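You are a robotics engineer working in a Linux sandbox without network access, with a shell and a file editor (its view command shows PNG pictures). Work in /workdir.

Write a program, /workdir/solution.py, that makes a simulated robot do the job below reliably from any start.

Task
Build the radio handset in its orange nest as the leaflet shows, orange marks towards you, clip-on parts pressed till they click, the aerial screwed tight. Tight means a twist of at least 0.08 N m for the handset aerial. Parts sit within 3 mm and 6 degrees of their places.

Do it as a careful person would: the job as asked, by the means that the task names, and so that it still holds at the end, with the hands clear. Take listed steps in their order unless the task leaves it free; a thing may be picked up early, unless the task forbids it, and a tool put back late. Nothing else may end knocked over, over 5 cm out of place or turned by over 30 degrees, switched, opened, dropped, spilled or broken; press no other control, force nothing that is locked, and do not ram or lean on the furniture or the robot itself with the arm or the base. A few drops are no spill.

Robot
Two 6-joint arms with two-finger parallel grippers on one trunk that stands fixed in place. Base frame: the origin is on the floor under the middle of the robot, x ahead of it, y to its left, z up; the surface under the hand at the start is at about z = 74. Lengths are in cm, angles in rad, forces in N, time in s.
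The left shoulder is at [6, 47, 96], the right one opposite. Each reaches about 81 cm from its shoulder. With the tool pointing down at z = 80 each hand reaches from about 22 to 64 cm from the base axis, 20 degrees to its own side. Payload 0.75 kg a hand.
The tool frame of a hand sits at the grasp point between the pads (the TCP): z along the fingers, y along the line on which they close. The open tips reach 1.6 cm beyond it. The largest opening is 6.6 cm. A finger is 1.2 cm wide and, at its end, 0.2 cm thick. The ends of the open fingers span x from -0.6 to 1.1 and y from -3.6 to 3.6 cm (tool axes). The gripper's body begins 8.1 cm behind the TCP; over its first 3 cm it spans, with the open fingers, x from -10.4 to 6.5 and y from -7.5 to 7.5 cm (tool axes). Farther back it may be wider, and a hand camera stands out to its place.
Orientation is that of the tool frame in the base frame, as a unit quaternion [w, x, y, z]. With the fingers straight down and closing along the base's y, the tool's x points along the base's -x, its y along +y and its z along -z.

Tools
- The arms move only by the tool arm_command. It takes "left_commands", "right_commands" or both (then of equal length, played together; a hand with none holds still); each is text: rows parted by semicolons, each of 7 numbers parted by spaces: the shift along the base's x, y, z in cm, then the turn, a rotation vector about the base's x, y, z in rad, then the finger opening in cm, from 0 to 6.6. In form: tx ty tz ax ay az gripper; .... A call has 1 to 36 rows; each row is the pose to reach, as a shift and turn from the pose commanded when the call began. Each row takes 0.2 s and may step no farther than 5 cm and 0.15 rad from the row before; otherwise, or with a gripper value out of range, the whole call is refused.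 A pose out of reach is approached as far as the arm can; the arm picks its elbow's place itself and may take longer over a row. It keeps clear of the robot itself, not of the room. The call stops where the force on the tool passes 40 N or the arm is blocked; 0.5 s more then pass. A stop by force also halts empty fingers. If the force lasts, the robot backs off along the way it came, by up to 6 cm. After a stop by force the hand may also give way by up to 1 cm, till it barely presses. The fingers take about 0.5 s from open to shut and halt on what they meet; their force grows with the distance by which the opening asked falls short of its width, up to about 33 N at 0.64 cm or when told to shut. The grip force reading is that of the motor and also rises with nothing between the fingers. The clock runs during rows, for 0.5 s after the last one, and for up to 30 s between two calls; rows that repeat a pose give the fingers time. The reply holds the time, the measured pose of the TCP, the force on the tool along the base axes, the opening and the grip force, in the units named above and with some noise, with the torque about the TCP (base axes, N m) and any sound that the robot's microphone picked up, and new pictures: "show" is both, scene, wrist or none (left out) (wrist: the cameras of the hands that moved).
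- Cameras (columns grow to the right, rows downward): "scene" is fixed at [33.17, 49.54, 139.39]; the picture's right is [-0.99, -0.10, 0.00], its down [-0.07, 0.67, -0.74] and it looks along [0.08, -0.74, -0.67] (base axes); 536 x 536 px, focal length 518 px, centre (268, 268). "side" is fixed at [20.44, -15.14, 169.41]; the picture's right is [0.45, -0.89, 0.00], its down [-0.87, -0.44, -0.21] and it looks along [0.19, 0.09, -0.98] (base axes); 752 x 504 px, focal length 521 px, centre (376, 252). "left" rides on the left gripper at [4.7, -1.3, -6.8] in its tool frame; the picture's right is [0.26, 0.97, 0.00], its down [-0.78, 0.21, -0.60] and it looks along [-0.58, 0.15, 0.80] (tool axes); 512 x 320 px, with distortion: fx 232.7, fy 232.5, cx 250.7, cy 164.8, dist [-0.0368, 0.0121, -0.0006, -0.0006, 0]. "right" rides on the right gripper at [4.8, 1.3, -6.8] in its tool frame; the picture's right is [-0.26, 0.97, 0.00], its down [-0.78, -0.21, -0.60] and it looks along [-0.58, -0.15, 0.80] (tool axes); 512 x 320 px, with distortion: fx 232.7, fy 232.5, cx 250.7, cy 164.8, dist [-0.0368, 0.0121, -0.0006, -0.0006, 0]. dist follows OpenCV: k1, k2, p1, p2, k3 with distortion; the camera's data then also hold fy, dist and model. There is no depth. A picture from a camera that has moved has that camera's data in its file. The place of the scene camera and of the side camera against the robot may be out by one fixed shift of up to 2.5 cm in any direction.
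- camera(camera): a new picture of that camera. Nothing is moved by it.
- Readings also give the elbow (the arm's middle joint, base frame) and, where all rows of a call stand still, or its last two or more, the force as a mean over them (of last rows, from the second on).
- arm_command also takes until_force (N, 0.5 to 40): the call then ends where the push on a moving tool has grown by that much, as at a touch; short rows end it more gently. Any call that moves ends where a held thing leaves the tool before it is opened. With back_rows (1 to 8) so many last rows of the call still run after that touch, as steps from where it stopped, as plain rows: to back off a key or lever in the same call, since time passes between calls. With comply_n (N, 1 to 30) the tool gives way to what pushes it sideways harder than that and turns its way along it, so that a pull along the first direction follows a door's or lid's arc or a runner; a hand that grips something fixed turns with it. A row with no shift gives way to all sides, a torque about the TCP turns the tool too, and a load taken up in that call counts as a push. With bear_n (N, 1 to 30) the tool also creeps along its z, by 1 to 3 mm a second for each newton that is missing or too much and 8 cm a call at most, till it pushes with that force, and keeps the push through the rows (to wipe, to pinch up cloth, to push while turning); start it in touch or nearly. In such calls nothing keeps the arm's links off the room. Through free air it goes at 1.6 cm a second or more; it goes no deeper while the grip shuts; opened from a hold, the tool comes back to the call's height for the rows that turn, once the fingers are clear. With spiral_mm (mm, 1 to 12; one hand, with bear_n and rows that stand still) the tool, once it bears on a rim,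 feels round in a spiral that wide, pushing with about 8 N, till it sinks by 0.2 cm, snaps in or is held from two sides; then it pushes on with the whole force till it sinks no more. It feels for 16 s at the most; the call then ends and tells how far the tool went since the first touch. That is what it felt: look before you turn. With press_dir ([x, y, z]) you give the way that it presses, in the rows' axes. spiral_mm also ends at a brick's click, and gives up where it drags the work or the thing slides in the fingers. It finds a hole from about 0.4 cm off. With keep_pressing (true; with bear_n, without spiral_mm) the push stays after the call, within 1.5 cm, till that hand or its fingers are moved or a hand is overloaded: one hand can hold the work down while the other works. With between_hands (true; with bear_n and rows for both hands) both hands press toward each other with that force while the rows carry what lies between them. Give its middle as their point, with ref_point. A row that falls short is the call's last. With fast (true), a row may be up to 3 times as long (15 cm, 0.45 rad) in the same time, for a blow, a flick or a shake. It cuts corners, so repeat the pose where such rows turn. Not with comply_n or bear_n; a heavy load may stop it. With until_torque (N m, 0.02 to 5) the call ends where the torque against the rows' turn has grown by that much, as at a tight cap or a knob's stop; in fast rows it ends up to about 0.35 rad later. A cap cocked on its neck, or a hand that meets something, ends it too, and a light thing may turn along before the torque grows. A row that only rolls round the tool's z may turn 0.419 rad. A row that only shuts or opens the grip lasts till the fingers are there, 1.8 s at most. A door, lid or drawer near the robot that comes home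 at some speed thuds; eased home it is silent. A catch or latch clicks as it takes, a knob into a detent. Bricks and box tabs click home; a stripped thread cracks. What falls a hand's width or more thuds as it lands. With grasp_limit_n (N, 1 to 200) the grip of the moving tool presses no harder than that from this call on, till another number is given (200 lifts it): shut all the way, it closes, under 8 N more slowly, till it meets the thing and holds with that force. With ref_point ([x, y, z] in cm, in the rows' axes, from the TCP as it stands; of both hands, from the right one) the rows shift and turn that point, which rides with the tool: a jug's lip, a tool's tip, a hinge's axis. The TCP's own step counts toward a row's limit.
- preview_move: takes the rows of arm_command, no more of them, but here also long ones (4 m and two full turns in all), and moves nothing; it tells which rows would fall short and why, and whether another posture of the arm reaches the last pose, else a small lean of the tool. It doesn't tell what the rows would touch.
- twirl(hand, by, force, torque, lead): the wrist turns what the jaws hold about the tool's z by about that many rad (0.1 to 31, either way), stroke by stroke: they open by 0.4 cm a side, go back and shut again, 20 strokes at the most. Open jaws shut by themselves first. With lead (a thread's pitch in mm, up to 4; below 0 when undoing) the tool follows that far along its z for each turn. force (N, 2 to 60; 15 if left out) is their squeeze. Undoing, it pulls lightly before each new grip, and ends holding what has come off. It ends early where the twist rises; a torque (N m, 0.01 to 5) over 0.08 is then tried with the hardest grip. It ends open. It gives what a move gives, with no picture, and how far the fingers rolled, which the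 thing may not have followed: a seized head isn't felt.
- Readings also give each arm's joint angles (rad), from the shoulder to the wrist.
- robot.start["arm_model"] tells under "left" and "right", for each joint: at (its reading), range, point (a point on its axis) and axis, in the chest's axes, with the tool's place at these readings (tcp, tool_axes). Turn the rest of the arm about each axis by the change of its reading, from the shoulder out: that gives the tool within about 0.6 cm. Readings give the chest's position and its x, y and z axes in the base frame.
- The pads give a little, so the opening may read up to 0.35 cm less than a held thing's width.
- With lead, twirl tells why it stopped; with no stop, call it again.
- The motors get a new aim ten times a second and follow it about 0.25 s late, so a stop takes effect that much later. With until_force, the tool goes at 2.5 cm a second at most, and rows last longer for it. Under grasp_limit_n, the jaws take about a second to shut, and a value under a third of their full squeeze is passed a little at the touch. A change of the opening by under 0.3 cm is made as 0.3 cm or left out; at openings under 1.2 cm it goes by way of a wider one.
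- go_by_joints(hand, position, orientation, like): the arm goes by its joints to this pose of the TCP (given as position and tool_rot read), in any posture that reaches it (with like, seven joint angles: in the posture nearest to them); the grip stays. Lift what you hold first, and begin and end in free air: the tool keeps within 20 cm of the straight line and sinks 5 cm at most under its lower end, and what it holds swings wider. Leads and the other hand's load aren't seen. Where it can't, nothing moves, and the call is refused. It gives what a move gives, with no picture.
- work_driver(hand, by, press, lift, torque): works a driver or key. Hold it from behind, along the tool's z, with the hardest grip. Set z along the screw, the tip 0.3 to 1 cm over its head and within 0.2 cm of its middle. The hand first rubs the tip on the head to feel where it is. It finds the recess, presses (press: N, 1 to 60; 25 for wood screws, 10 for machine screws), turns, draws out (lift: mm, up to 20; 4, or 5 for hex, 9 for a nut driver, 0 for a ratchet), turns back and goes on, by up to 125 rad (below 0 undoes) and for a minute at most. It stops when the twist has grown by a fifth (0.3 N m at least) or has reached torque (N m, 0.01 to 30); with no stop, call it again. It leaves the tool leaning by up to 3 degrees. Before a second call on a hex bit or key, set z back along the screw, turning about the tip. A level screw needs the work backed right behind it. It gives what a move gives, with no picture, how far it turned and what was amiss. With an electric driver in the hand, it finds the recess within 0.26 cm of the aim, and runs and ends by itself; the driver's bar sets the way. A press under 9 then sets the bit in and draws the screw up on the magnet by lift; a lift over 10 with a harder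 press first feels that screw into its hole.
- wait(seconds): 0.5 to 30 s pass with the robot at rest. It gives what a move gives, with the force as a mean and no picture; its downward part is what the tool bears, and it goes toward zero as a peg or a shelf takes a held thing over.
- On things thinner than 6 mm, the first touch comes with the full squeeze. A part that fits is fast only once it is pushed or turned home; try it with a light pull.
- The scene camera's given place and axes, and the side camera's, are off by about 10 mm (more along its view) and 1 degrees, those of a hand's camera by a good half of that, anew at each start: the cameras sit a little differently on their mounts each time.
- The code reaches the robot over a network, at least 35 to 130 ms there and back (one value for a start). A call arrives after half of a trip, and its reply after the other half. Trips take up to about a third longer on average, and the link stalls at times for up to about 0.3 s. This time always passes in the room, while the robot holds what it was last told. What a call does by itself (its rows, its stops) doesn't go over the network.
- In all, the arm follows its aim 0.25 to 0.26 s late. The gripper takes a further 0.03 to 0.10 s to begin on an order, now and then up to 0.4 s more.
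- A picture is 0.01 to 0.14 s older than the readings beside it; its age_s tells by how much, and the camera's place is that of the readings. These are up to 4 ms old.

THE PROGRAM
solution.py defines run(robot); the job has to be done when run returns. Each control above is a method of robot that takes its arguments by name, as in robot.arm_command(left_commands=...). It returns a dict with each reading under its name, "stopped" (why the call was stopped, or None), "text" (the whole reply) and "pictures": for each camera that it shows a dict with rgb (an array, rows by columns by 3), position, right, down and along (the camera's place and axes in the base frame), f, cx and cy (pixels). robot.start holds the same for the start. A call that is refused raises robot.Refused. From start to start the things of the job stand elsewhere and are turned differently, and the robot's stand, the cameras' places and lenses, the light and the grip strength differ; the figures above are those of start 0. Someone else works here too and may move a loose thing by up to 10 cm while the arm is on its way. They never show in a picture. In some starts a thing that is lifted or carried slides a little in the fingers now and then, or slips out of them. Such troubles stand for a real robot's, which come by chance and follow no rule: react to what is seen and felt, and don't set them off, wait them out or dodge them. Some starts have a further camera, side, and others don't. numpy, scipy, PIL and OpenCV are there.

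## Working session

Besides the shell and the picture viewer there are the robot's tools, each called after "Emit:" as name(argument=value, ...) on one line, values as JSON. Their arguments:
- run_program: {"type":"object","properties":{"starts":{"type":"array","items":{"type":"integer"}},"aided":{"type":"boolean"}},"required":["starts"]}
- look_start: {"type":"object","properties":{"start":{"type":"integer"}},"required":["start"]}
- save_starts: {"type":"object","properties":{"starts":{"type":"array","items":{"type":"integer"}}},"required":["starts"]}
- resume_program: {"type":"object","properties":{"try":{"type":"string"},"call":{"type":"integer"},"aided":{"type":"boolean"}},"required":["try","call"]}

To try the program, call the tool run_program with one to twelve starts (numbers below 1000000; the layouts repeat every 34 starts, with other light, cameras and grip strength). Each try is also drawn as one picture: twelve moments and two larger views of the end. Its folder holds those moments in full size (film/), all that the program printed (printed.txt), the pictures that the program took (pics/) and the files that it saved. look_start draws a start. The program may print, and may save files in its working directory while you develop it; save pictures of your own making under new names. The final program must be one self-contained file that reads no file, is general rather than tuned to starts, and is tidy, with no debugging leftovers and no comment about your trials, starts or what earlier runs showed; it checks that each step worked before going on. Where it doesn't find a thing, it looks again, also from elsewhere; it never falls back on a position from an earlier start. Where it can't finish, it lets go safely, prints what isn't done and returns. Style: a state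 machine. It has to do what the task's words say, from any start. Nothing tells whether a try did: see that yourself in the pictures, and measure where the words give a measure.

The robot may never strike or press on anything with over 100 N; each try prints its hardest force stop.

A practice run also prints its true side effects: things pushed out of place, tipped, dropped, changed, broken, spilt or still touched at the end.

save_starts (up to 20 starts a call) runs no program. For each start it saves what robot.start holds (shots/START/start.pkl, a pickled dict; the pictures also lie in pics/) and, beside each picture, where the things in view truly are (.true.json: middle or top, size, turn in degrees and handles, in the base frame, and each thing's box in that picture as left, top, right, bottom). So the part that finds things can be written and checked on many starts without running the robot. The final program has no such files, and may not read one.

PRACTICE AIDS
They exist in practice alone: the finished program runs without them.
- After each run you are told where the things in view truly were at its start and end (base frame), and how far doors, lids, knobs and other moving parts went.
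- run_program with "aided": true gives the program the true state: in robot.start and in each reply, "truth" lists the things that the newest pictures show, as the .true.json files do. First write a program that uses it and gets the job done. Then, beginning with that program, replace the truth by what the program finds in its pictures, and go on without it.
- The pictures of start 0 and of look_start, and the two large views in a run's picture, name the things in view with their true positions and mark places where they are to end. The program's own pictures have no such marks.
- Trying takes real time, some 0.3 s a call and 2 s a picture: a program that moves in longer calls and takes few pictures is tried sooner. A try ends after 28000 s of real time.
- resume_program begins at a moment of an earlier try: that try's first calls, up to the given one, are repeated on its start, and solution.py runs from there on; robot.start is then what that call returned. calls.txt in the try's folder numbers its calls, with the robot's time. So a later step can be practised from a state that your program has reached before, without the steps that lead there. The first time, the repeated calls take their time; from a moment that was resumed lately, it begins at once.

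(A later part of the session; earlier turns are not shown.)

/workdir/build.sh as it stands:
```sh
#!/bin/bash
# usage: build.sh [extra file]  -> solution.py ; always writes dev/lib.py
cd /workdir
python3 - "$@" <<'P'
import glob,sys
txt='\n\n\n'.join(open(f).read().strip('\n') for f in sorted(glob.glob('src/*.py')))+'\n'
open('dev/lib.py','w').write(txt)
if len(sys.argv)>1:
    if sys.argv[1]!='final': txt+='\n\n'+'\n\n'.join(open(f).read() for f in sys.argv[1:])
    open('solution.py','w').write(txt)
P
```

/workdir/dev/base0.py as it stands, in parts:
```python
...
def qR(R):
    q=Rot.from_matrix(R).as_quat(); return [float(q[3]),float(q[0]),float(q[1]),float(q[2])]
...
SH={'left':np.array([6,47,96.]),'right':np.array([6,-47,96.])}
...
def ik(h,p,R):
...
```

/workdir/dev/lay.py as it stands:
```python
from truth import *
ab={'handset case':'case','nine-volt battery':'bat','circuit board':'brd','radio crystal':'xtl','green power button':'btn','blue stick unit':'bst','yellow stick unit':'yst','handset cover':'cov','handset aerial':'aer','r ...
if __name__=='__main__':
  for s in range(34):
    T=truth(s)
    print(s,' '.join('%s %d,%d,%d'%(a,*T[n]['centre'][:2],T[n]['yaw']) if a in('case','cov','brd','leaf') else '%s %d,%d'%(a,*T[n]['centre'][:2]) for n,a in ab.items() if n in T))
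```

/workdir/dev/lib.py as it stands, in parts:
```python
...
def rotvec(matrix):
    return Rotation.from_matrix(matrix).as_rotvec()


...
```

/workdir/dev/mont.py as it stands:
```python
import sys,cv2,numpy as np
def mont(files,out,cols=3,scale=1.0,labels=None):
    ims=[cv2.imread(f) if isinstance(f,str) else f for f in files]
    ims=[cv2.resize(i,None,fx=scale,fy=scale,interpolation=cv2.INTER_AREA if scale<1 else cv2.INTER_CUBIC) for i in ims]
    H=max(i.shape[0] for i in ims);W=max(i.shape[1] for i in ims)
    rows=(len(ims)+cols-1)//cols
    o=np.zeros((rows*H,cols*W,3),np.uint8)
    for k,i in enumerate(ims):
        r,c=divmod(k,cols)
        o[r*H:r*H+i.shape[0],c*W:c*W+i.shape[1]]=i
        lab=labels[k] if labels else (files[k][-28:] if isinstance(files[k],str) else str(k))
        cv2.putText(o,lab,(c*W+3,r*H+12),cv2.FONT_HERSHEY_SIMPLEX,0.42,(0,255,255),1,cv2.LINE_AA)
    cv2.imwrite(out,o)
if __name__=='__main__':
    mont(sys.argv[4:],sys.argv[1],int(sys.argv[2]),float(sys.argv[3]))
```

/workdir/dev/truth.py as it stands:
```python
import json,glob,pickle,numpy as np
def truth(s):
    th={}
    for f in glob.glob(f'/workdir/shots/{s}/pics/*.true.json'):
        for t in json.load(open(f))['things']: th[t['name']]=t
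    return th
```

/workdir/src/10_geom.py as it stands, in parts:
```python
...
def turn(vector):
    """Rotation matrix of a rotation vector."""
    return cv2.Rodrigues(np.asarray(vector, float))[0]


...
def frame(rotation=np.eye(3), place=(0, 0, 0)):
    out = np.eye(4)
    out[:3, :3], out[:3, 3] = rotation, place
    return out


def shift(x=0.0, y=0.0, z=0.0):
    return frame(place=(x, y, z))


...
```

```bash
cd /workdir/dev; cat > k2.py <<'E'
from viz import *
import base0 as b
def chain(h,q):
    s=-1 if h=='left' else 1
    T=shift(*b.SH[h]);out=[]
    for ax,a,off in zip((Z*s,Y,Y,Z*s,Y,Z*s),q,((0,0,0),(5.955,0,30),(0,0,0),(0,0,30),(0,0,0),(0,0,19.97))):
        T=T@frame(turn(ax*a));out.append((T[:3,3].copy(),T[:3,:3]@ax));T=T@shift(*off)
    return T,out
def jac(h,q):
    T,o=chain(h,q);return np.array([np.r_[np.cross(a,T[:3,3]-p)/100,a] for p,a in o]).T
l,m=pickle.load(open('../runs/007_start21/log.pkl','rb'))
D=[];TAU=[]
for p,R,r in m:
    qc=b.ik('right',p,R)[0][[0,1,3,4,5,6]];q=np.array(r['right_joint angles'])[[0,1,3,4,5,6]]
    w=np.r_[r.get('right_mean force',r['right_wrist_force']),r['right_ft_torque']]
    D.append(q-qc);TAU.append(jac('right',q).T@w)
D=np.array(D);TAU=np.array(TAU)
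for j in range(6):
    A=np.c_[D[:,j],np.ones(len(D))];x=np.linalg.lstsq(A,TAU[:,j],rcond=None)[0];print(j,'K',x[0].round(1),'zero at mrad',(-x[1]/x[0]*1e3).round(1),'res',(TAU[:,j]-A@x).std().round(3),'range',TAU[:,j].min().round(2),TAU[:,j].max().round(2))
for i in list(range(0,12))+list(range(76,98)): print(i,m[i][0],(D[i]*1e3).round(1),TAU[i].round(2))
# joints vs position consistency
E=[chain('right',np.array(r['right_joint angles'])[[0,1,3,4,5,6]])[0][:3,3]-r['right_position'] for p,R,r in m];print(np.mean(E,0),np.std(E,0))
print([r['chest position'] for p,R,r in m][::10])
E
python3 k2.py
```

```text
0 K 54.7 zero at mrad -1.0 res 0.371 range -1.08 0.88
1 K 1.5 zero at mrad -195.3 res 1.071 range -1.89 2.62
2 K 302.9 zero at mrad 6.8 res 0.894 range -4.07 4.08
3 K -74.5 zero at mrad 0.6 res 0.129 range -0.44 0.41
4 K -372.8 zero at mrad 4.3 res 1.475 range -2.84 2.64
5 K 15.6 zero at mrad -4.3 res 0.033 range -0.14 0.16
0 [42. -8. 86.] [ -1.8   8.4  17.9   1.3   8.7 -13.7] [-0.13  0.83  3.38 -0.41  2.32 -0.14]
1 [42. -8. 86.] [ -1.8  12.4  13.9   1.3   5.7 -10.7] [ 0.27  0.94  3.5  -0.23  2.38 -0.12]
2 [42. -8. 86.] [ -1.8  12.4  13.9   1.3   5.7 -10.7] [ 0.27  0.79  3.18 -0.26  2.22 -0.14]
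3 [42. -8. 86.] [ -1.8  12.4  11.9   1.3   5.7 -10.7] [ 0.16  0.63  2.86 -0.22  2.02 -0.1 ]
4 [42.2 -8.  86. ] [ 1.   9.6 17.6  1.3  1.4 -8.5] [ 0.59  0.96  3.43 -0.09  2.19 -0.07]
5 [42.4 -8.  86. ] [ 3.7  9.7 19.4  1.3  0.1 -6.4] [ 0.65  0.9   3.58 -0.03  2.34  0.  ]
6 [42.6 -8.  86. ] [ 4.5  7.8 17.3  1.2  2.8 -4.2] [0.76 0.92 3.52 0.04 2.31 0.03]
7 [42.8 -8.  86. ] [ 5.2  7.9 16.2  1.2  3.4 -2.1] [0.66 0.44 3.41 0.03 2.39 0.09]
8 [43. -8. 86.] [ 2.9  6.9 18.3  1.2  2.9 -0. ] [0.72 1.57 4.04 0.03 2.45 0.1 ]
9 [43.2 -8.  86. ] [ 3.6  8.9 17.5  1.1  3.5  1. ] [0.88 1.01 3.58 0.05 2.36 0.04]
10 [43. -8. 86.] [ 0.9 15.9  6.3  1.2  7.9 -1. ] [ 0.17 -0.17  1.02  0.07  0.92  0.09]
11 [42.8 -8.  86. ] [-1.8 20.9 -0.8  1.2  5.4 -3.1] [-0.19 -0.88 -1.95  0.1  -1.11  0.04]
76 [42.  -8.  85.8] [-3.8 24.7  8.6  2.9  1.6 -3.7] [-0.45  0.71  0.54 -0.15  0.04  0.04]
77 [42. -8. 86.] [-3.8 27.4 10.9  3.3  1.7 -4.7] [ 0.22  1.09  0.62  0.05 -0.01  0.03]
78 [42. -8. 86.] [-3.8 27.4 10.9  3.3  1.7 -4.7] [-0.19  1.26  0.49 -0.08 -0.17  0.  ]
79 [45. -8. 86.] [ 3.1  6.4 18.4  1.1  2.9  4.3] [0.54 1.21 3.61 0.1  2.38 0.13]
80 [45. -8. 86.] [ 3.1 10.4 15.4  1.1  2.9  2.3] [0.57 1.06 3.63 0.08 2.46 0.16]
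81 [42. -8. 86.] [ -3.8  38.4  -3.1   1.3   6.7 -11.7] [-0.86 -0.34 -3.62 -0.16 -2.6  -0.11]
82 [42. -8. 86.] [ -3.8  36.4  -0.1   1.3   5.7 -11.7] [-0.45 -0.06 -3.4   0.02 -2.48 -0.09]
83 [39. -8. 86.] [ -5.3  34.3  -0.6   2.7   5.  -11.5] [-0.51 -0.22 -3.46 -0.05 -2.36 -0.12]
84 [42. -8. 86.] [ 3.2  8.4 18.9  1.3 -0.3  0.3] [0.7  0.82 3.63 0.04 2.39 0.06]
85 [42. -5. 86.] [-4.8  7.4 19.6  3.7  0.8 -9.9] [ 0.64  1.15  3.87 -0.11  2.64 -0.13]
86 [42. -5. 86.] [-4.8 10.4 14.6  1.7  4.8 -9.9] [ 0.11  1.05  3.69 -0.21  2.5  -0.09]
87 [42. -8. 86.] [ 1.2 38.4 -2.1 -0.7  5.7  2.3] [ 0.04 -0.33 -3.41  0.21 -2.41  0.06]
88 [42. -8. 86.] [ 1.2 36.4 -0.1 -0.7  3.7  0.3] [-0.21 -0.18 -3.5   0.16 -2.54  0.07]
89 [ 42. -11.  86.] [ 3.9 36.4 -1.2 -0.4  6.1  1.7] [-0.37 -0.36 -3.23  0.1  -2.14  0.08]
90 [42. -8. 86.] [ -5.8   8.4  15.9   3.3   3.7 -10.7] [-0.03  0.59  3.18 -0.24  2.11 -0.07]
91 [42. -8. 89.] [-5.8 35.4 19.3  2.8 -2.7 -8.7] [-0.28  2.48  1.48 -0.22  0.05 -0.05]
92 [42. -8. 89.] [-5.8 33.4 16.3  2.8  0.3 -8.7] [-0.31  2.5   1.57 -0.23  0.12 -0.08]
93 [42. -8. 86.] [-5.8 10.4 -3.1 -2.7  8.7  3.3] [-0.3  -1.89 -1.38  0.03 -0.23  0.1 ]
94 [42. -8. 86.] [-3.8 12.4 -2.1 -0.7  6.7  3.3] [-0.18 -1.74 -1.47  0.06 -0.35  0.05]
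95 [42. -8. 83.] [-3.8 10.5 -4.1 -1.2  9.5  2.7] [-0.88 -1.7  -1.3  -0.12 -0.28  0.08]
96 [42. -8. 86.] [ -3.8  34.4  18.9   3.3  -0.3 -11.7] [-0.57  1.99  1.05 -0.3  -0.08 -0.07]
97 [42. -8. 86.] [ -3.8  31.4  11.9   3.3   1.7 -10.7] [-0.11  2.27  1.3  -0.15  0.05 -0.1 ]
[-0.016  0.003  0.006] [0.027 0.027 0.042]
[[0.01, 0.0, 96.01], [0.01, 0.0, 96.01], [0.01, 0.0, 96.01], [0.01, 0.0, 96.01], [0.01, 0.0, 96.01], [0.01, 0.0, 96.01], [0.01, 0.0, 96.01], [0.01, 0.0, 96.01], [0.01, 0.0, 96.01], [0.01, 0.0, 96.01]]
```

```bash
cd /workdir/dev; cat >> k2.py <<'E'
print('----')
from scipy.optimize import least_squares
Q=[np.array(r['right_joint angles'])[[0,1,3,4,5,6]] for p,R,r in m];W=np.array([np.r_[r.get('right_mean force',r['right_wrist_force']),r['right_ft_torque']] for p,R,r in m])
A=np.c_[D*1e3,np.ones(len(D))];x=np.linalg.lstsq(A,W,rcond=None)[0];print(x.T,(W-A@x).std(0))
J=jac('right',Q[0]);print(np.linalg.inv(J.T));print(np.linalg.pinv(J[:3].T));print(np.linalg.pinv(J[:3,:3].T))
for name,f in (('pinv',lambda J:np.linalg.pinv(J[:3].T)),('3',lambda J:np.c_[np.linalg.inv(J[:3,:3].T),np.zeros((3,3))]),('full',lambda J:np.linalg.inv(J.T)[:3])):
    A=np.vstack([np.c_[f(jac('right',q))*d,np.eye(3)] for q,d in zip(Q,D)]);x=np.linalg.lstsq(A,W[:,:3].ravel(),rcond=None)[0];print(name,x,(W[:,:3].ravel()-A@x).std())
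E
python3 k2.py | sed -n '/----/,$p'
```

```text
----
[[-0.085  0.334 -0.491 -0.431 -0.159 -0.048 -2.768]
 [ 0.071  0.314 -0.493 -0.358 -0.189  0.005 -1.918]
 [ 0.012 -0.215 -0.139 -0.047  0.009 -0.024  5.008]
 [-0.003  0.001  0.005  0.029 -0.01   0.006 -0.037]
 [ 0.    -0.    -0.003 -0.012  0.013 -0.004 -0.027]
 [-0.003  0.001  0.001 -0.016  0.004 -0.016 -0.101]] [1.068 1.078 0.522 0.038 0.039 0.03 ]
[[-1.389  2.358 -4.294 -0.03   2.12  -1.073]
 [ 1.433  2.287 -4.164 -0.327  1.635  1.84 ]
 [ 0.    -1.428 -1.033 -0.227  2.428  0.466]
 [-0.282 -0.399  0.855  0.953 -1.046 -0.833]
 [-0.273  0.471 -0.839  0.72   1.158 -0.391]
 [-0.042  0.095 -0.172  0.104  0.234 -1.065]]
[[-1.183  0.899 -1.517 -0.312 -1.548  0.   ]
 [ 1.261  1.013 -1.64   0.499 -1.612  0.   ]
 [-0.033 -2.027  0.139  0.014  0.908 -0.   ]]
[[-1.334  1.518 -2.677]
 [ 1.376  1.644 -2.899]
 [ 0.    -2.387  0.83 ]]
pinv [101.666 128.034 474.922 410.609 323.56   -0.      4.919   5.013   3.234] 1.9736088305872268
3 [ 70.563 104.978 193.636   0.     -0.      0.      0.295   0.516   3.513] 2.302765620901781
full [ 50.689 137.233 114.29  482.019 -11.743   9.456  -3.294  -2.841   4.862] 0.975350010844551
```

```bash
cd /workdir/dev; python3 -c "
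from viz import *
L=pickle.load(open('../runs/006_start21/log.pkl','rb'))
print([ (i,l[0][:12],l[1][0]) for i,l in enumerate(L)])
mont([L[i][2]['rgb'][...,::-1].copy() for i in (1,5,10,13,30,36)],'../tmp/m.png',3,1)
"
```

```text
[(0, 'nest', 'r'), (1, 'nest', 'r'), (2, 'nest', 'r'), (3, 'nest', 'r'), (4, 'handset case', 'r'), (5, 'handset case', 'r'), (6, 'handset case', 'r'), (7, 'handset case', 'r'), (8, 'handset case', 'r'), (9, 'handset case', 'r'), (10, 'nine-volt ba', 'r'), (11, 'yellow stick', 'r'), (12, 'yellow stick', 'r'), (13, 'yellow stick', 'r'), (14, 'red lamp len', 'r'), (15, 'red lamp len', 'r'), (16, 'red lamp len', 'r'), (17, 'red lamp len', 'r'), (18, 'yellow thumb', 'r'), (19, 'yellow thumb', 'r'), (20, 'yellow thumb', 'r'), (21, 'yellow thumb', 'r'), (22, 'yellow thumb', 'r'), (23, 'green power ', 'l'), (24, 'green power ', 'l'), (25, 'green power ', 'l'), (26, 'green power ', 'l'), (27, 'green power ', 'l'), (28, 'circuit boar', 'l'), (29, 'circuit boar', 'l'), (30, 'circuit boar', 'l'), (31, 'circuit boar', 'l'), (32, 'circuit boar', 'l'), (33, 'circuit boar', 'l'), (34, 'handset cove', 'l'), (35, 'handset cove', 'l'), (36, 'handset cove', 'l'), (37, 'handset cove', 'l'), (38, 'handset cove', 'l')]
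```

View /workdir/tmp/m.png

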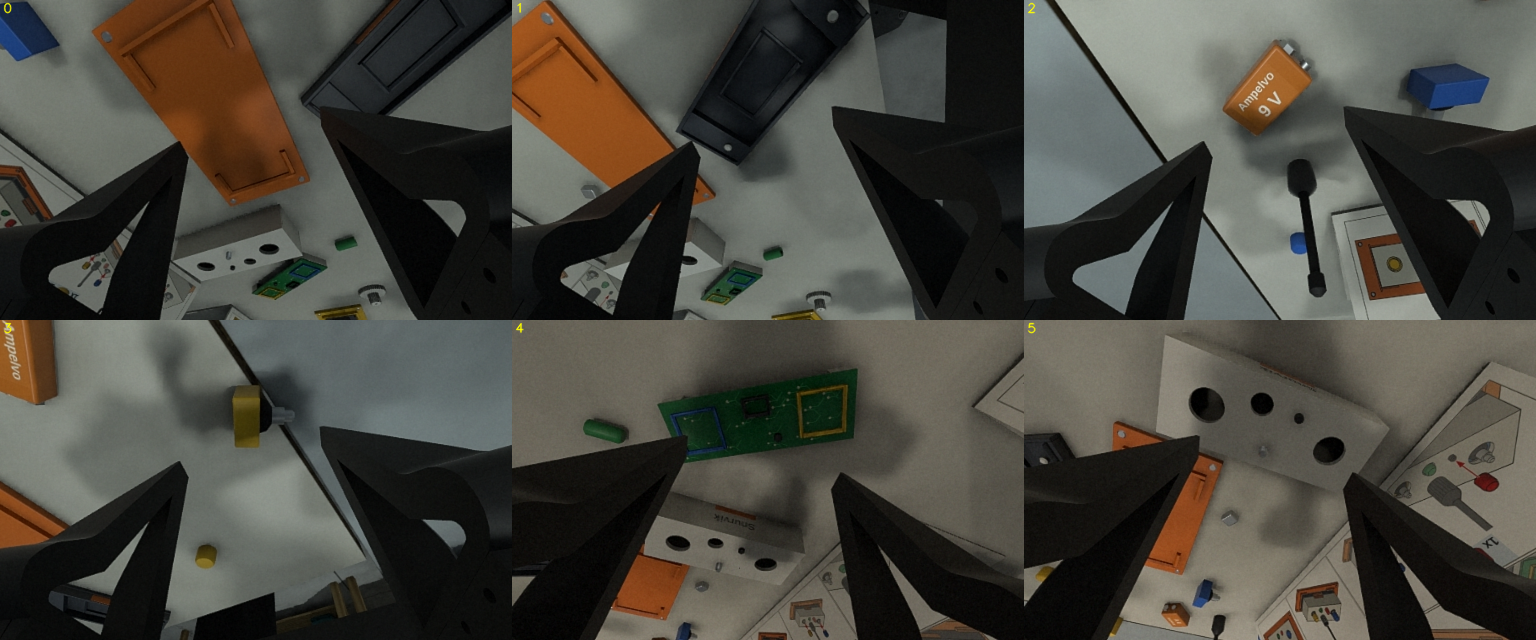

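```bash
cd /workdir
cat > dev/t1.py <<'E'
# motion test
import sys,time,pickle; sys.path.insert(0,'/workdir/dev')
from lib import *
import base0 as b
IDX=[0,1,3,4,5,6]
def chain(h,q):
    s=-1 if h=='left' else 1
    T=shift(*b.SH[h]);out=[]
    for ax,a,off in zip((Z*s,Y,Y,Z*s,Y,Z*s),q,((0,0,0),(5.955,0,30),(0,0,0),(0,0,30),(0,0,0),(0,0,19.97))):
        T=T@frame(turn(ax*a));out.append((T[:3,3].copy(),T[:3,:3]@ax));T=T@shift(*off)
    return T,out
def jac(h,q):
    T,o=chain(h,q);return np.array([np.r_[np.cross(a,T[:3,3]-p)/100,a] for p,a in o]).T
def ik(h,T):
    q,d=b.ik(h,T[:3,3],T[:3,:3]);return None if q is None else q[IDX]
class Arm:
    def __init__(s,robot,h,log): s.r,s.h,s.log,s.w=robot,h,log,6.6
    def read(s,r):
        s.last=r;q=np.array(r[s.h+'_joint angles'])[IDX];e=np.array(r[s.h+'_position'])-(np.array(r['chest position'])-[0,0,96])-chain(s.h,q)[0][:3,3]
        s.q=q+np.linalg.pinv(jac(s.h,q)[:3]*100)@e
    def sync(s,q):
        T=chain(s.h,q)[0];s.read(s.r.go_by_joints(hand=s.h,position=T[:3,3].tolist(),orientation=b.qR(T[:3,:3]),like=np.insert(q,2,0).tolist()));s.aim=q
    def rows(s,path,tag,**k):
        T0=chain(s.h,s.aim)[0];rows=[]
        for q in path:
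            T=chain(s.h,q)[0];rows.append(' '.join('%.5f'%x for x in [*(T[:3,3]-T0[:3,3]),*rotvec(T[:3,:3]@T0[:3,:3].T),s.w]))
        q0=s.q;t=time.time();s.read(s.r.arm_command(**{s.h+'_commands':';'.join(rows)},**k));s.aim=path[-1]
        s.log.append(dict(tag=tag,h=s.h,path=np.array(path),q0=q0,q=s.q,real=time.time()-t,r={k:v for k,v in s.last.items() if k not in('pictures','truth','text')}))
        if s.last['stopped']: print(tag,s.last['stopped'])
def run(robot):
    log=[];rng=np.random.default_rng(0);print('T0',time.time())
    DB=np.array([6,14.5,10.5,3,4,6.5])*1e-3
    for h,sg in (('right',-1),('left',1)):
        a=Arm(robot,h,log);a.read(robot.start)
        for k,(x,y,tx,ty,yaw) in enumerate(((30,38,0,0,0),(45,20,0,0,1.5),(52,5,.5,0,0),(40,15,-.3,.5,-1),(60,10,.4,-.6,.8),(28,15,0,0,-2.2))):
            R=turn([-sg*tx,ty,0])@turn([0,0,yaw*sg])@b.DOWN;q=ik(h,frame(R,(x,sg*y,91)))
            if q is None or abs(q[5])>2.9: print('skip',h,k);continue
            a.sync(q)
            for s in (1,-1):
                a.rows([q+s*.06*f for f in(-.5,-1,-1,-.8,-.5,-.25,-.1,0,0,0,0)],('band',k,s))
            if k in(1,2):
                c=(log[-1]['q']+log[-2]['q'])/2-q;d=(log[-1]['q']-log[-2]['q'])/2
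                for hold,neutral in((3,0),(3,1),(6,1)):
                    for i in range(5):
                        dq=np.linalg.solve(jac(h,a.q),np.r_[rng.normal(0,.0012,3),rng.normal(0,.003,3)]);goal=a.q+dq
                        a.rows([goal-c+np.sign(dq)*d]*hold+[goal-c]*neutral,('fine',k,hold,neutral));log[-1]['goal']=goal
                    a.rows([a.aim]*10,('rest',k,hold,neutral))
        a.sync(ik(h,frame(b.DOWN,(28,sg*42,100))))
    pickle.dump(log,open('log.pkl','wb'));print('T1',time.time())
E
cp dev/t1.py solution.py; ./build.sh; nproc; free -m
```

```text
2
               total        used        free      shared  buff/cache   available
Mem:            3984         228        3840          13          79        3755
Swap:              0           0           0
```

Emit:
run_program(starts=[1,2,3,4], aided=true)

```text
start 1: the program ran to its end; ended at 217 s after 110 calls; force stops 0; side effects: none; picture: runs/008_start1/film.png
truly, at the start (base frame, cm): handset case middle [34.2, 0.8, 74.8], turned -108.0 degrees; nine-volt battery middle [45.4, -33.3, 74.8], turned -144.0 degrees; circuit board middle [45.5, 15.8, 74.8], turned -108.0 degrees; radio crystal middle [38.5, -17.0, 74.4], turned 138.0 degrees; green power button middle [36.5, -12.7, 74.6], turned 180.0 degrees; blue stick unit middle [30.4, -29.2, 75.3], turned -85.0 degrees; yellow stick unit middle [37.0, -29.4, 75.3], turned -155.0 degrees; handset cover middle [58.0, -9.1, 76.0], turned -88.0 degrees; handset aerial middle [51.0, -24.9, 78.5], turned -107.0 degrees; red lamp lens middle [57.2, 3.9, 74.7], turned -132.0 degrees; blue thumb cap middle [56.2, -20.5, 74.7], turned 14.0 degrees; yellow thumb cap middle [52.5, -11.4, 74.7], turned -165.0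 degrees; new white gear middle [40.2, 30.5, 75.1], turned -90.0 degrees; green gear middle [47.2, 40.9, 76.2], turned -90.0 degrees; handset leaflet middle [76.8, -6.6, 87.3], turned -98.0 degrees
truly, at the end (base frame, cm): handset case middle [34.2, 0.8, 74.8], turned -108.0 degrees; nine-volt battery middle [45.4, -33.3, 74.8], turned -144.0 degrees; circuit board middle [45.5, 15.8, 74.8], turned -108.0 degrees; radio crystal middle [38.5, -17.0, 74.4], turned 138.0 degrees; green power button middle [36.5, -12.7, 74.6], turned 180.0 degrees; blue stick unit middle [30.4, -29.2, 75.3], turned -85.0 degrees; yellow stick unit middle [37.0, -29.4, 75.3], turned -155.0 degrees; handset cover middle [58.0, -9.1, 76.0], turned -88.0 degrees; handset aerial middle [51.0, -24.9, 78.5], turned -107.0 degrees; red lamp lens middle [57.2, 3.9, 74.7], turned -132.0 degrees; blue thumb cap middle [56.2, -20.5, 74.7], turned 14.0 degrees; yellow thumb cap middle [52.5, -11.4, 74.7], turned -165.0 degrees; red thumb nut middle [47.2, 47.0, 80.3], turned -90.0 degrees; clear bridge middle [47.2, 47.0, 79.1], turned -90.0 degrees; blue gear middle [47.2, 47.0, 76.8], turned -90.0 degrees; new white gear middle [40.2, 30.5, 75.1], turned -90.0 degrees
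T0 1798365645.9378464
T1 1798365952.9516895

start 2: the program ran to its end; ended at 221 s after 110 calls; force stops 0; side effects: none; picture: runs/008_start2/film.png
truly, at the start (base frame, cm): handset case middle [40.4, 9.6, 74.8], turned -109.0 degrees; nine-volt battery middle [42.8, -10.2, 74.8], turned 127.0 degrees; circuit board middle [54.0, 34.0, 74.8], turned -80.0 degrees; radio crystal middle [59.3, -11.5, 74.4], turned 176.0 degrees; green power button middle [34.8, -5.2, 74.6], turned -50.0 degrees; blue stick unit middle [39.8, -2.7, 75.3], turned -171.0 degrees; yellow stick unit middle [50.7, -16.1, 75.3], turned 143.0 degrees; handset cover middle [63.9, 13.3, 76.0], turned -80.0 degrees; handset aerial middle [66.9, -7.7, 78.5], turned -59.0 degrees; red lamp lens middle [55.3, 21.7, 74.7], turned 80.0 degrees; blue thumb cap middle [63.3, -14.0, 74.7], turned 70.0 degrees; yellow thumb cap middle [34.6, 20.3, 74.7], turned 137.0 degrees; new white gear middle [45.2, 45.5, 75.1], turned -90.0 degrees
truly, at the end (base frame, cm): handset case middle [40.4, 9.6, 74.8], turned -109.0 degrees; nine-volt battery middle [42.8, -10.2, 74.8], turned 127.0 degrees; circuit board middle [54.0, 34.0, 74.8], turned -80.0 degrees; radio crystal middle [59.3, -11.5, 74.4], turned 176.0 degrees; green power button middle [34.8, -5.2, 74.6], turned -50.0 degrees; blue stick unit middle [39.8, -2.7, 75.3], turned -171.0 degrees; yellow stick unit middle [50.7, -16.1, 75.3], turned 143.0 degrees; handset cover middle [63.9, 13.3, 76.0], turned -80.0 degrees; handset aerial middle [66.9, -7.7, 78.5], turned -59.0 degrees; red lamp lens middle [55.3, 21.7, 74.7], turned 80.0 degrees; blue thumb cap middle [63.3, -14.0, 74.7], turned 70.0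 degrees; yellow thumb cap middle [34.6, 20.3, 74.7], turned 137.0 degrees; new white gear middle [45.2, 45.5, 75.1], turned -90.0 degrees; green cell middle [48.5, -56.2, 76.1], turned -50.0 degrees; green gear middle [52.2, 55.9, 76.2], turned -90.0 degrees; red thumb nut middle [52.2, 62.0, 80.3], turned -90.0 degrees
T0 1798365645.8867543
T1 1798365959.5579987

start 3: the program ran to its end; ended at 217 s after 110 calls; force stops 0; side effects: none; picture: runs/008_start3/film.png
truly, at the start (base frame, cm): handset case middle [39.7, 2.6, 74.8], turned 30.0 degrees; nine-volt battery middle [42.4, 14.7, 74.8], turned -24.0 degrees; circuit board middle [56.5, 25.3, 74.8], turned 177.0 degrees; radio crystal middle [39.9, -12.0, 74.4], turned 89.0 degrees; green power button middle [44.6, 32.0, 74.6], turned 8.0 degrees; blue stick unit middle [46.0, -6.9, 75.3], turned 28.0 degrees; yellow stick unit middle [44.6, -13.0, 75.3], turned -149.0 degrees; handset cover middle [63.8, 1.1, 76.0], turned -79.0 degrees; handset aerial middle [55.8, -12.4, 78.5], turned -81.0 degrees; red lamp lens middle [49.4, 19.3, 74.7], turned -117.0 degrees; blue thumb cap middle [34.9, -11.9, 74.7], turned -19.0 degrees; yellow thumb cap middle [44.3, -18.9, 74.7], turned -111.0 degrees; new white gear middle [45.2, 45.5, 75.1], turned -90.0 degrees
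truly, at the end (base frame, cm): handset case middle [39.7, 2.6, 74.8], turned 30.0 degrees; nine-volt battery middle [42.4, 14.7, 74.8], turned -24.0 degrees; circuit board middle [56.5, 25.3, 74.8], turned 177.0 degrees; radio crystal middle [39.9, -12.0, 74.4], turned 89.0 degrees; green power button middle [44.6, 32.0, 74.6], turned 8.0 degrees; blue stick unit middle [46.0, -6.9, 75.3], turned 28.0 degrees; yellow stick unit middle [44.6, -13.0, 75.3], turned -149.0 degrees; handset cover middle [63.8, 1.1, 76.0], turned -79.0 degrees; handset aerial middle [55.8, -12.4, 78.5], turned -81.0 degrees; red lamp lens middle [49.4, 19.3, 74.7], turned -117.0 degrees; blue thumb cap middle [34.9, -11.9, 74.7], turned -19.0 degrees; yellow thumb cap middle [44.3, -18.9, 74.7], turned -111.0 degrees; new white gear middle [45.2, 45.5, 75.1], turned -90.0 degrees; green cell middle [48.5, -56.2, 76.1], turned -50.0 degrees; green gear middle [52.2, 55.9, 76.2], turned -90.0 degrees; red thumb nut middle [52.2, 62.0, 80.3], turned -90.0 degrees
T0 1798365650.9498672
T1 1798365957.5448968

start 4: the program ran to its end; ended at 225 s after 110 calls; force stops 0; side effects: none; picture: runs/008_start4/film.png
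truly, at the start (base frame, cm): handset case middle [34.5, 4.0, 74.8], turned -101.0 degrees; nine-volt battery middle [39.6, -6.9, 74.8], turned -1.0 degrees; circuit board middle [51.2, 27.3, 74.8], turned 90.0 degrees; radio crystal middle [32.5, -6.6, 74.4], turned 19.0 degrees; green power button middle [41.8, -13.9, 74.6], turned -147.0 degrees; blue stick unit middle [30.5, 15.1, 75.3], turned 89.0 degrees; yellow stick unit middle [54.3, -13.5, 75.3], turned 15.0 degrees; handset cover middle [60.3, 11.0, 76.0], turned -89.0 degrees; handset aerial middle [58.7, -5.4, 78.5], turned -73.0 degrees; red lamp lens middle [40.4, 26.1, 74.7], turned 90.0 degrees; blue thumb cap middle [38.9, -18.4, 74.7], turned -13.0 degrees; yellow thumb cap middle [51.0, -18.1, 74.7], turned 160.0 degrees; new white gear middle [40.2, 45.5, 75.1], turned -90.0 degrees
truly, at the end (base frame, cm): handset case middle [34.5, 4.0, 74.8], turned -101.0 degrees; nine-volt battery middle [39.6, -6.9, 74.8], turned -1.0 degrees; circuit board middle [51.2, 27.3, 74.8], turned 90.0 degrees; radio crystal middle [32.5, -6.6, 74.4], turned 19.0 degrees; green power button middle [41.8, -13.9, 74.6], turned -147.0 degrees; blue stick unit middle [30.5, 15.1, 75.3], turned 89.0 degrees; yellow stick unit middle [54.3, -13.5, 75.3], turned 15.0 degrees; handset cover middle [60.3, 11.0, 76.0], turned -89.0 degrees; handset aerial middle [58.7, -5.4, 78.5], turned -73.0 degrees; red lamp lens middle [40.4, 26.1, 74.7], turned 90.0 degrees; blue thumb cap middle [38.9, -18.4, 74.7], turned -13.0 degrees; yellow thumb cap middle [51.0, -18.1, 74.7], turned 160.0 degrees; new white gear middle [40.2, 45.5, 75.1], turned -90.0 degrees; green cell middle [43.5, -56.2, 76.1], turned -50.0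 degrees; green gear middle [47.2, 55.9, 76.2], turned -90.0 degrees; red thumb nut middle [47.2, 62.0, 80.3], turned -90.0 degrees
T0 1798365651.583385
T1 1798365961.08157
```

```bash
cd /workdir/dev; cat > a1.py <<'E'
from viz import *
from t1 import *
for s in (1,2):
    L=pickle.load(open(f'../runs/008_start{s}/log.pkl','rb'))
    B=[l for l in L if l['tag'][0]=='band']
    for a,c in zip(B[::2],B[1::2]):
        q=a['path'][-1];T,o=chain(a['h'],q);r=[np.hypot(*(p-b.SH[a['h']])[:2]) for p in(o[2][0],o[4][0],T[:3,3])]
        print(s,a['h'][0],q.round(2),np.round(r),'c',(((a['q']+c['q'])/2-q)*1e3).round(1),'d',((c['q']-a['q'])/2*1e3).round(1))
    print('real per row',np.polyfit([len(l['path']) for l in L],[l['real'] for l in L],1))
L=pickle.load(open(f'../runs/008_start1/log.pkl','rb'))
for l in L[:45]:
    if l['tag'][0]=='fine': print(l['tag'],((l['goal']-l['q0'])*1e3).round(1),((l['q']-l['goal'])*1e3).round(1),(10*(chain(l['h'],l['q'])[0]-chain(l['h'],l['goal'])[0])[:3,3]).round(2))
    if l['tag'][0]=='rest': print(l['tag'],((l['q']-l['q0'])*1e3).round(1))
E
python3 a1.py
```

```text
1 r [ 0.36 -0.2   2.31  0.    1.02  0.36] [ 0. 26. 26.] c [ 0.6 10.8  4.8 -0.4  5.6 -0.3] d [6.8 9.  5.8 1.8 3.4 2.5]
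1 r [0.61 0.47 1.41 0.   1.26 2.11] [19. 47. 47.] c [ 0.8 20.5 10.8 -0.1 -1.5 -3. ] d [ 4.3 11.2 10.8  1.9 -1.1  4.5]
1 r [0.61 0.85 0.82 0.43 1.2  0.51] [26. 56. 62.] c [-0.8 23.6 15.3 -1.4 -1.8 -3. ] d [ 4.2 19.6 -2.2  1.   8.   8. ]
1 r [ 0.71  0.92  0.7   0.11  2.09 -0.26] [28. 57. 47.] c [-1.3 20.4 17.4 -1.9 -5.1 -0.6] d [ 5.2 10.3 10.9  0.5 -1.9  2. ]
1 r [ 0.6   0.69  1.19 -0.02  0.54  1.42] [24. 52. 65.] c [ 1.9 24.   9.9 -5.4  6.4  3.8] d [ 5.  12.7  8.6 -0.1  1.   0.5]
1 r [ 0.97  0.2   1.82  0.    1.11 -1.23] [12. 39. 39.] c [-0.9 17.2  5.8 -2.5 -0.6 -1.5] d [ 2.9 10.9  8.5  2.7 -0.5  3. ]
1 l [ 0.36 -0.2   2.31  0.    1.02  0.36] [ 0. 26. 26.] c [-2.5 10.9  7.8  2.  -2.  -3.3] d [4.5 9.9 5.6 4.8 2.8 2.5]
1 l [0.61 0.47 1.41 0.   1.26 2.11] [19. 47. 47.] c [ 0.1 21.2  5.5  1.   3.3  2.5] d [ 5.3 14.3  7.2 -1.1  1.7  7. ]
1 l [0.61 0.85 0.82 0.43 1.2  0.51] [26. 56. 62.] c [-0.1 27.1  4.  -5.7  4.9  1.5] d [ 2.8 12.9 12.7  3.7 -0.9  3.5]
1 l [ 0.71  0.92  0.7   0.11  2.09 -0.26] [28. 57. 47.] c [-2.2 22.2 11.  -0.8 -6.2 -0.6] d [ 4.9 17.   3.2  1.   2.8  5. ]
1 l [ 0.6   0.69  1.19 -0.02  0.54  1.42] [24. 52. 65.] c [ 1.4 22.1 17.  -1.9  2.9  3.3] d [ 3.8 15.4  7.  -1.5 -0.1  7. ]
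1 l [ 0.97  0.2   1.82  0.    1.11 -1.23] [12. 39. 39.] c [ 1.5 18.8  4.3 -1.3  3.7 -1.5] d [4.2 8.  8.3 1.3 2.  3. ]
real per row [0.211 1.264]
2 r [ 0.36 -0.2   2.31  0.    1.02  0.36] [ 0. 26. 26.] c [ 2.8 10.7  8.  -2.5 -0.4  0.7] d [5.7 7.7 8.2 0.6 1.3 3.5]
2 r [0.61 0.47 1.41 0.   1.26 2.11] [19. 47. 47.] c [-1.2 17.4 15.4  1.6 -2.  -4. ] d [ 5.4 11.1  9.4  3.7 -0.4  5.5]
2 r [0.61 0.85 0.82 0.43 1.2  0.51] [26. 56. 62.] c [ 1.6 22.9 12.2 -4.3 -0.6  0.5] d [ 4.8 15.9 -0.5  0.1  2.   4.5]
2 r [ 0.71  0.92  0.7   0.11  2.09 -0.26] [28. 57. 47.] c [-0.4 22.2 11.7  0.1 -7.1 -1.6] d [ 4.9 15.6  1.1  2.   4.5  4. ]
2 r [ 0.6   0.69  1.19 -0.02  0.54  1.42] [24. 52. 65.] c [-0.2 24.6 11.7  3.2  1.  -3.2] d [ 4.5 14.6 10.2  3.6 -1.3 -0.5]
2 r [ 0.97  0.2   1.82  0.    1.11 -1.23] [12. 39. 39.] c [ 5.  18.4  7.5 -3.2 -0.8  5.5] d [ 3.7 13.3  4.   3.8  2.7  1. ]
2 l [ 0.36 -0.2   2.31  0.    1.02  0.36] [ 0. 26. 26.] c [ 1.4  8.2 10.8 -0.7 -3.2  2.7] d [4.5 6.2 8.1 2.5 1.3 5.5]
2 l [0.61 0.47 1.41 0.   1.26 2.11] [19. 47. 47.] c [ 1.3 22.   9.   1.7  3.6  2. ] d [ 3.2 14.1 -0.6 -0.1  3.7  4.5]
2 l [0.61 0.85 0.82 0.43 1.2  0.51] [26. 56. 62.] c [-0.5 23.6 10.6 -2.3  2.1 -1.5] d [ 4.5 11.9  9.5  1.9 -0.4  4.5]
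2 l [ 0.71  0.92  0.7   0.11  2.09 -0.26] [28. 57. 47.] c [-0.5 20.5 14.4 -1.  -3.1 -1.6] d [ 5.5 17.4 -1.2  1.2  4.8  6. ]
2 l [ 0.6   0.69  1.19 -0.02  0.54  1.42] [24. 52. 65.] c [-1.2 24.6 11.5  1.6  3.1 -8.2] d [ 3.2 15.1  6.4 -2.   0.5  2.5]
2 l [ 0.97  0.2   1.82  0.    1.11 -1.23] [12. 39. 39.] c [-0.2 17.1  5.7 -1.1  1.5 -1. ] d [ 3.4 12.1  3.3  3.9  4.5  3.5]
real per row [0.21  1.331]
('fine', 1, 3, 0) [-0.2 -1.8  0.3 -0.8  0.  -1. ] [ 0.1 -2.7  7.2 -1.3 -6.   1. ] [-0.55 -0.64 -0.77]
('fine', 1, 3, 0) [  1.8   7.7 -10.   -4.3   3.    3.2] [ 0.3 -3.8  2.2 -2.7 -7.   3.8] [1.04 0.26 1.15]
('fine', 1, 3, 0) [ 4.  -6.1 15.7 -2.7 -9.6  6. ] [-1.4 -5.   8.2  0.5 -0.9 -1. ] [-1.3  -1.62  0.09]
('fine', 1, 3, 0) [ 0.7  1.2 -1.6  2.3 -3.6 -1.2] [ 0.2 -1.5 -0.1 -1.9  2.8  3.2] [-0.19 -0.45  0.75]
('fine', 1, 3, 0) [ 0.2  4.5 -4.3 -3.2  0.3  0.7] [ 0.8 -3.  -2.5 -4.2 -0.4  4.3] [1.12 0.29 2.09]
('rest', 1, 3, 0) [ 0.3  0.5 -1.7  0.1 -0.   0. ]
('fine', 1, 3, 1) [ 0.3 -3.7  6.9  1.7 -3.6 -1.3] [ 0.1 -0.8  1.2 -1.6  4.8  1.3] [-0.89 -0.95  0.09]
('fine', 1, 3, 1) [ 0.1 -7.2  8.7  1.3 -7.2 -4.8] [-0.3  1.2 -4.  -2.4  5.4  0.8] [ 0.39 -0.44  0.56]
('fine', 1, 3, 1) [ -1.    8.2 -14.8   1.7  10.6  -7.7] [-0.6 -2.6 -2.5 -0.5 -0.1  0.7] [0.99 0.27 1.89]
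('fine', 1, 3, 1) [  1.4   9.5 -17.4  -3.1  10.    0.3] [-1.6 -0.2 -6.7  3.   7.5 -0.3] [0.55 0.13 1.98]
('fine', 1, 3, 1) [ 2.8 -6.5  9.1 -0.2 -6.6  5. ] [-0.8  0.  -1.4 -2.8  1.4  8. ] [ 0.65 -0.67  0.39]
('rest', 1, 3, 1) [ 0.2  0.  -1.1  0.1  0.7  0. ]
('fine', 1, 6, 1) [-1.5 -5.4  1.7 -0.7  5.3 -0.6] [ 1.3 -0.1  3.2  0.6 -5.7 -1.4] [-0.27  0.71 -0.88]
('fine', 1, 6, 1) [  2.7   9.8 -19.   -5.5  13.2   2.2] [-0.5 -3.7 -0.8  0.5  0.2  2.8] [0.42 0.12 1.94]
('fine', 1, 6, 1) [-0.9 -0.2 -7.3 -4.6  8.1 -2.4] [-0.3 -0.9 -5.3  0.2  1.6  2.4] [1.1  0.65 1.91]
('fine', 1, 6, 1) [ 4.9  4.8 -8.7 -2.   4.4  8.7] [-1.1 -2.5 -4.2  0.3 -1.7  5.3] [1.65 0.6  2.37]
('fine', 1, 6, 1) [ 2.4 -6.3  8.1  1.8 -5.9 -3. ] [-2.3  3.4 -4.  -1.8  3.   3. ] [ 1.14 -0.95 -0.49]
('rest', 1, 6, 1) [-0.1  0.  -1.1  1.9  1.1  0. ]
('fine', 2, 3, 0) [  3.3   7.8 -13.9  -2.7   7.    3.9] [ 1.8  7.8  4.8 -4.4  7.1 11.1] [-3.04 -1.48 -6.98]
('fine', 2, 3, 0) [-0.6  4.6 -4.6 -2.6  4.6 -1.4] [ 0.7  9.6 -1.7 -4.2 11.9 -6.6] [-2.39 -1.69 -5.89]
('fine', 2, 3, 0) [-0.4 -5.1  5.  -4.3  1.1 -1.2] [ 0.3 -0.9 -6.6  0.3  9.9 -5.8] [-0.6   0.19  2.45]
('fine', 2, 3, 0) [  3.3 -10.2  22.    1.4 -12.2  -2.6] [  1.1  -1.8 -18.2  -1.4  -1.4  -1.4] [3.42 2.97 7.1 ]
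('fine', 2, 3, 0) [-3.4  1.8 -8.4  3.5  9.7 -3.9] [ 1.7 10.5 -2.6 -1.2 14.6 -1.1] [-3.43 -0.98 -6.01]
('rest', 2, 3, 0) [-0.3  0.7 -1.6 -0.2  0.   0. ]
('fine', 2, 3, 1) [  1.8   8.5 -17.8  -5.9   8.7   9.3] [-0.2  7.4 -8.3 -1.3  9.7  6.7] [-0.53 -0.5  -2.09]
('fine', 2, 3, 1) [ 3.5 -7.1 15.  -3.8 -9.2 -0.4] [-2.2 -2.3 -4.8  1.  -3.8 -5.6] [2.52 0.31 3.18]
('fine', 2, 3, 1) [  0.   10.8 -19.7   4.4  11.2   0.4] [ 0.3 -1.3  1.2 -3.4  4.5  6.6] [-0.71 -0.87  0.02]
('fine', 2, 3, 1) [ 4.4 -8.  14.5  2.  -7.   0.2] [ 0.4 -3.5 -1.1 -2.2 -3.8  3.8] [1.15 0.54 2.4 ]
('fine', 2, 3, 1) [-0.7  1.6  4.3 -0.2 -5.6 -6.7] [ 0.7  4.7 -6.8 -2.8  1.3  1.7] [ 0.62  0.44 -0.82]
('rest', 2, 3, 1) [ 0.1 -0.4  0.5 -0.  -1.2  0. ]
('fine', 2, 6, 1) [ 1.2 -1.6  6.  -1.7 -5.6  4.1] [-1.1 -3.2 -5.5 -3.4  1.   3.9] [ 1.85 -0.2   3.52]
('fine', 2, 6, 1) [  1.1   7.4 -11.3  -6.5   7.7   6.4] [-0.8  4.   3.6  0.6  3.   4.6] [-1.16 -1.26 -3.68]
('fine', 2, 6, 1) [ 0.5 -7.4  6.9 -0.8 -1.2  5.1] [ -0.6  -2.2 -13.3  -0.2   4.6   3.9] [2.04 1.09 5.62]
('fine', 2, 6, 1) [ -1.1  15.3 -33.5  -0.2  19.8   5.8] [ 1.   1.7 -4.8 -3.7  9.8  6.2] [-1.02 -0.54  0.03]
('fine', 2, 6, 1) [ -0.7  -3.6  13.3   0.7 -15.1  -6.2] [ 0.5 -1.9 -8.9 -2.6  7.7 -0.8] [0.37 0.3  3.67]
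('rest', 2, 6, 1) [ 0.  -0.  -0.9 -0.   3.2  0. ]
```

```bash
cd /workdir/dev; cat > a2.py <<'E'
from viz import *
from t1 import *
K=np.array([50,137,114,10,37,10.])
for k in (2,3):
  for sgn in (1,-1):
    for s in (1,2,3,4):
        L=pickle.load(open(f'../runs/008_start{s}/log.pkl','rb'))
        for l in L:
            if l['tag']==('band',k,sgn) and l['h']=='right':
                h=l['h'];o=l['q']-l['path'][-1];r=l['r'];J=jac(h,l['q']);e=J@o
                print(k,sgn,s,(o*1e3).round(1),'cart',(e*1e3).round(1),'F',r.get(h+'_mean force'),r[h+'_ft_torque'],'pred',(np.linalg.inv(J.T)@(K*(o-np.array([0,23,10,0,0,0])*1e-3)))[:3].round(1))
E
python3 a2.py; sed -n 1,12p ../runs/008_start1/calls.txt | cut -c1-300
```

```text
2 1 1 [ -4.9   4.   17.6  -2.3  -9.7 -11. ] cart [ 0.7 -4.  -8.4 -9.6  3.7  1. ] F [1.77, 0.59, 2.99] [-0.03, -0.17, 0.05] pred [-20.1 -14.4  -1.2]
2 1 2 [-3.2  7.  12.7 -4.4 -2.6 -4. ] cart [ -0.4  -3.6  -9.  -13.6   9.8  -0.2] F [-2.25, -2.3, 1.79] [0.0, -0.18, 0.04] pred [-12.6  -9.2   0.5]
2 1 3 [-5.1  8.6 10.3 -5.3 -4.7 -4. ] cart [  1.2  -4.2  -9.1 -12.8   6.9  -2.9] F [1.17, 0.2, 2.88] [-0.14, 0.03, 0.1] pred [-9.6 -7.2  0.7]
2 1 4 [-6.8  9.7  7.  -2.4 -2.6 -4. ] cart [  1.8  -4.4  -8.5 -10.2   8.5  -4.1] F [1.1, -0.11, 2.78] [-0.05, -0.12, 0.08] pred [-5.4 -4.5  1.6]
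2 -1 1 [ 3.4 43.2 13.1 -0.4  6.2  5. ] cart [ -7.7  -2.8 -31.1 -36.1  52.8   1.6] F [1.74, 1.8, -4.75] [-0.02, 0.18, -0.02] pred [10.1  7.4 -2.3]
2 -1 2 [ 6.3 38.8 11.6 -4.1  1.5  5. ] cart [ -7.1  -1.1 -28.1 -33.5  42.    3.1] F [3.58, 3.38, -3.68] [-0.05, -0.05, -0.11] pred [ 8.   6.5 -1.9]
2 -1 3 [ 5.6 35.2 22.6 -0.5 -2.8  3. ] cart [ -8.2  -1.9 -29.2 -32.7  45.9   1.8] F [3.69, 3.31, -4.03] [0.03, 0.12, -0.06] pred [-5.3 -3.  -4.2]
2 -1 4 [ 4.3 42.8 10.3 -0.2  7.6  1. ] cart [ -7.8  -2.1 -30.  -34.6  49.5   6.6] F [0.99, 1.42, -4.36] [-0.04, 0.05, -0.04] pred [12.7  9.3 -1.6]
3 1 1 [-6.5 10.1  6.5 -2.3 -3.1 -2.6] cart [ 1.4 -3.3 -6.3 -9.3  9.4 -4.5] F [-3.28, -3.69, 1.25] [0.06, -0.13, 0.04] pred [-5.2 -5.3  1.5]
3 1 2 [ -5.3   6.7  10.6  -1.8 -11.5  -5.6] cart [ 1.5 -2.2 -6.4 -2.6  4.8 -1.7] F [2.41, 1.32, 2.64] [0.05, 0.02, 0.12] pred [-13.5 -12.3  -0.3]
3 1 3 [-7.2 10.7  6.3  0.2 -3.8 -4.6] cart [ 1.4 -3.1 -6.6 -6.2 11.5 -3.7] F [-3.38, -3.57, 1.69] [0.16, -0.11, 0.05] pred [-4.6 -4.8  1.4]
3 1 4 [-3.2  7.1  9.7 -7.3 -7.6 -5.6] cart [ 1.1 -2.6 -6.1 -8.9  3.9  1.2] F [1.86, 0.43, 2.71] [-0.04, 0.07, 0.1] pred [-11.7 -10.6   0.3]
3 -1 1 [ 3.9 30.7 28.4 -1.4 -7.   1.4] cart [ -6.1  -3.1 -20.1 -36.1  37.8   2.2] F [2.0, 2.66, -4.34] [-0.02, 0.12, -0.09] pred [-15.8 -13.3  -5.5]
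3 -1 2 [ 4.5 37.8 12.9  2.1 -2.6  2.4] cart [ -5.2  -1.3 -20.1 -31.3  36.8   2.1] F [4.67, 5.25, -3.73] [-0.11, 0.08, -0.09] pred [ 6.1  6.  -2.3]
3 -1 3 [ 5.5 40.7  9.6 -1.6  2.8  1.4] cart [ -5.4  -1.8 -20.3 -36.9  38.5   4.8] F [1.27, 1.89, -4.05] [-0.02, -0.03, -0.1] pred [12.7 11.7 -1.3]
3 -1 4 [ 3.4 37.5 14.6  0.4 -1.7  4.4] cart [ -5.   -2.2 -20.2 -35.1  36.9  -0.4] F [2.94, 3.82, -3.7] [-0.04, 0.03, -0.08] pred [ 4.3  4.3 -2.6]
1 1.8 s go_by_joints
2 4.6 s arm_command
3 7.3 s arm_command
4 9.3 s go_by_joints
5 12.1 s arm_command
6 14.9 s arm_command
7 16.0 s arm_command
8 17.2 s arm_command
9 18.3 s arm_command
10 19.5 s arm_command
11 20.6 s arm_command
12 23.2 s arm_command
```

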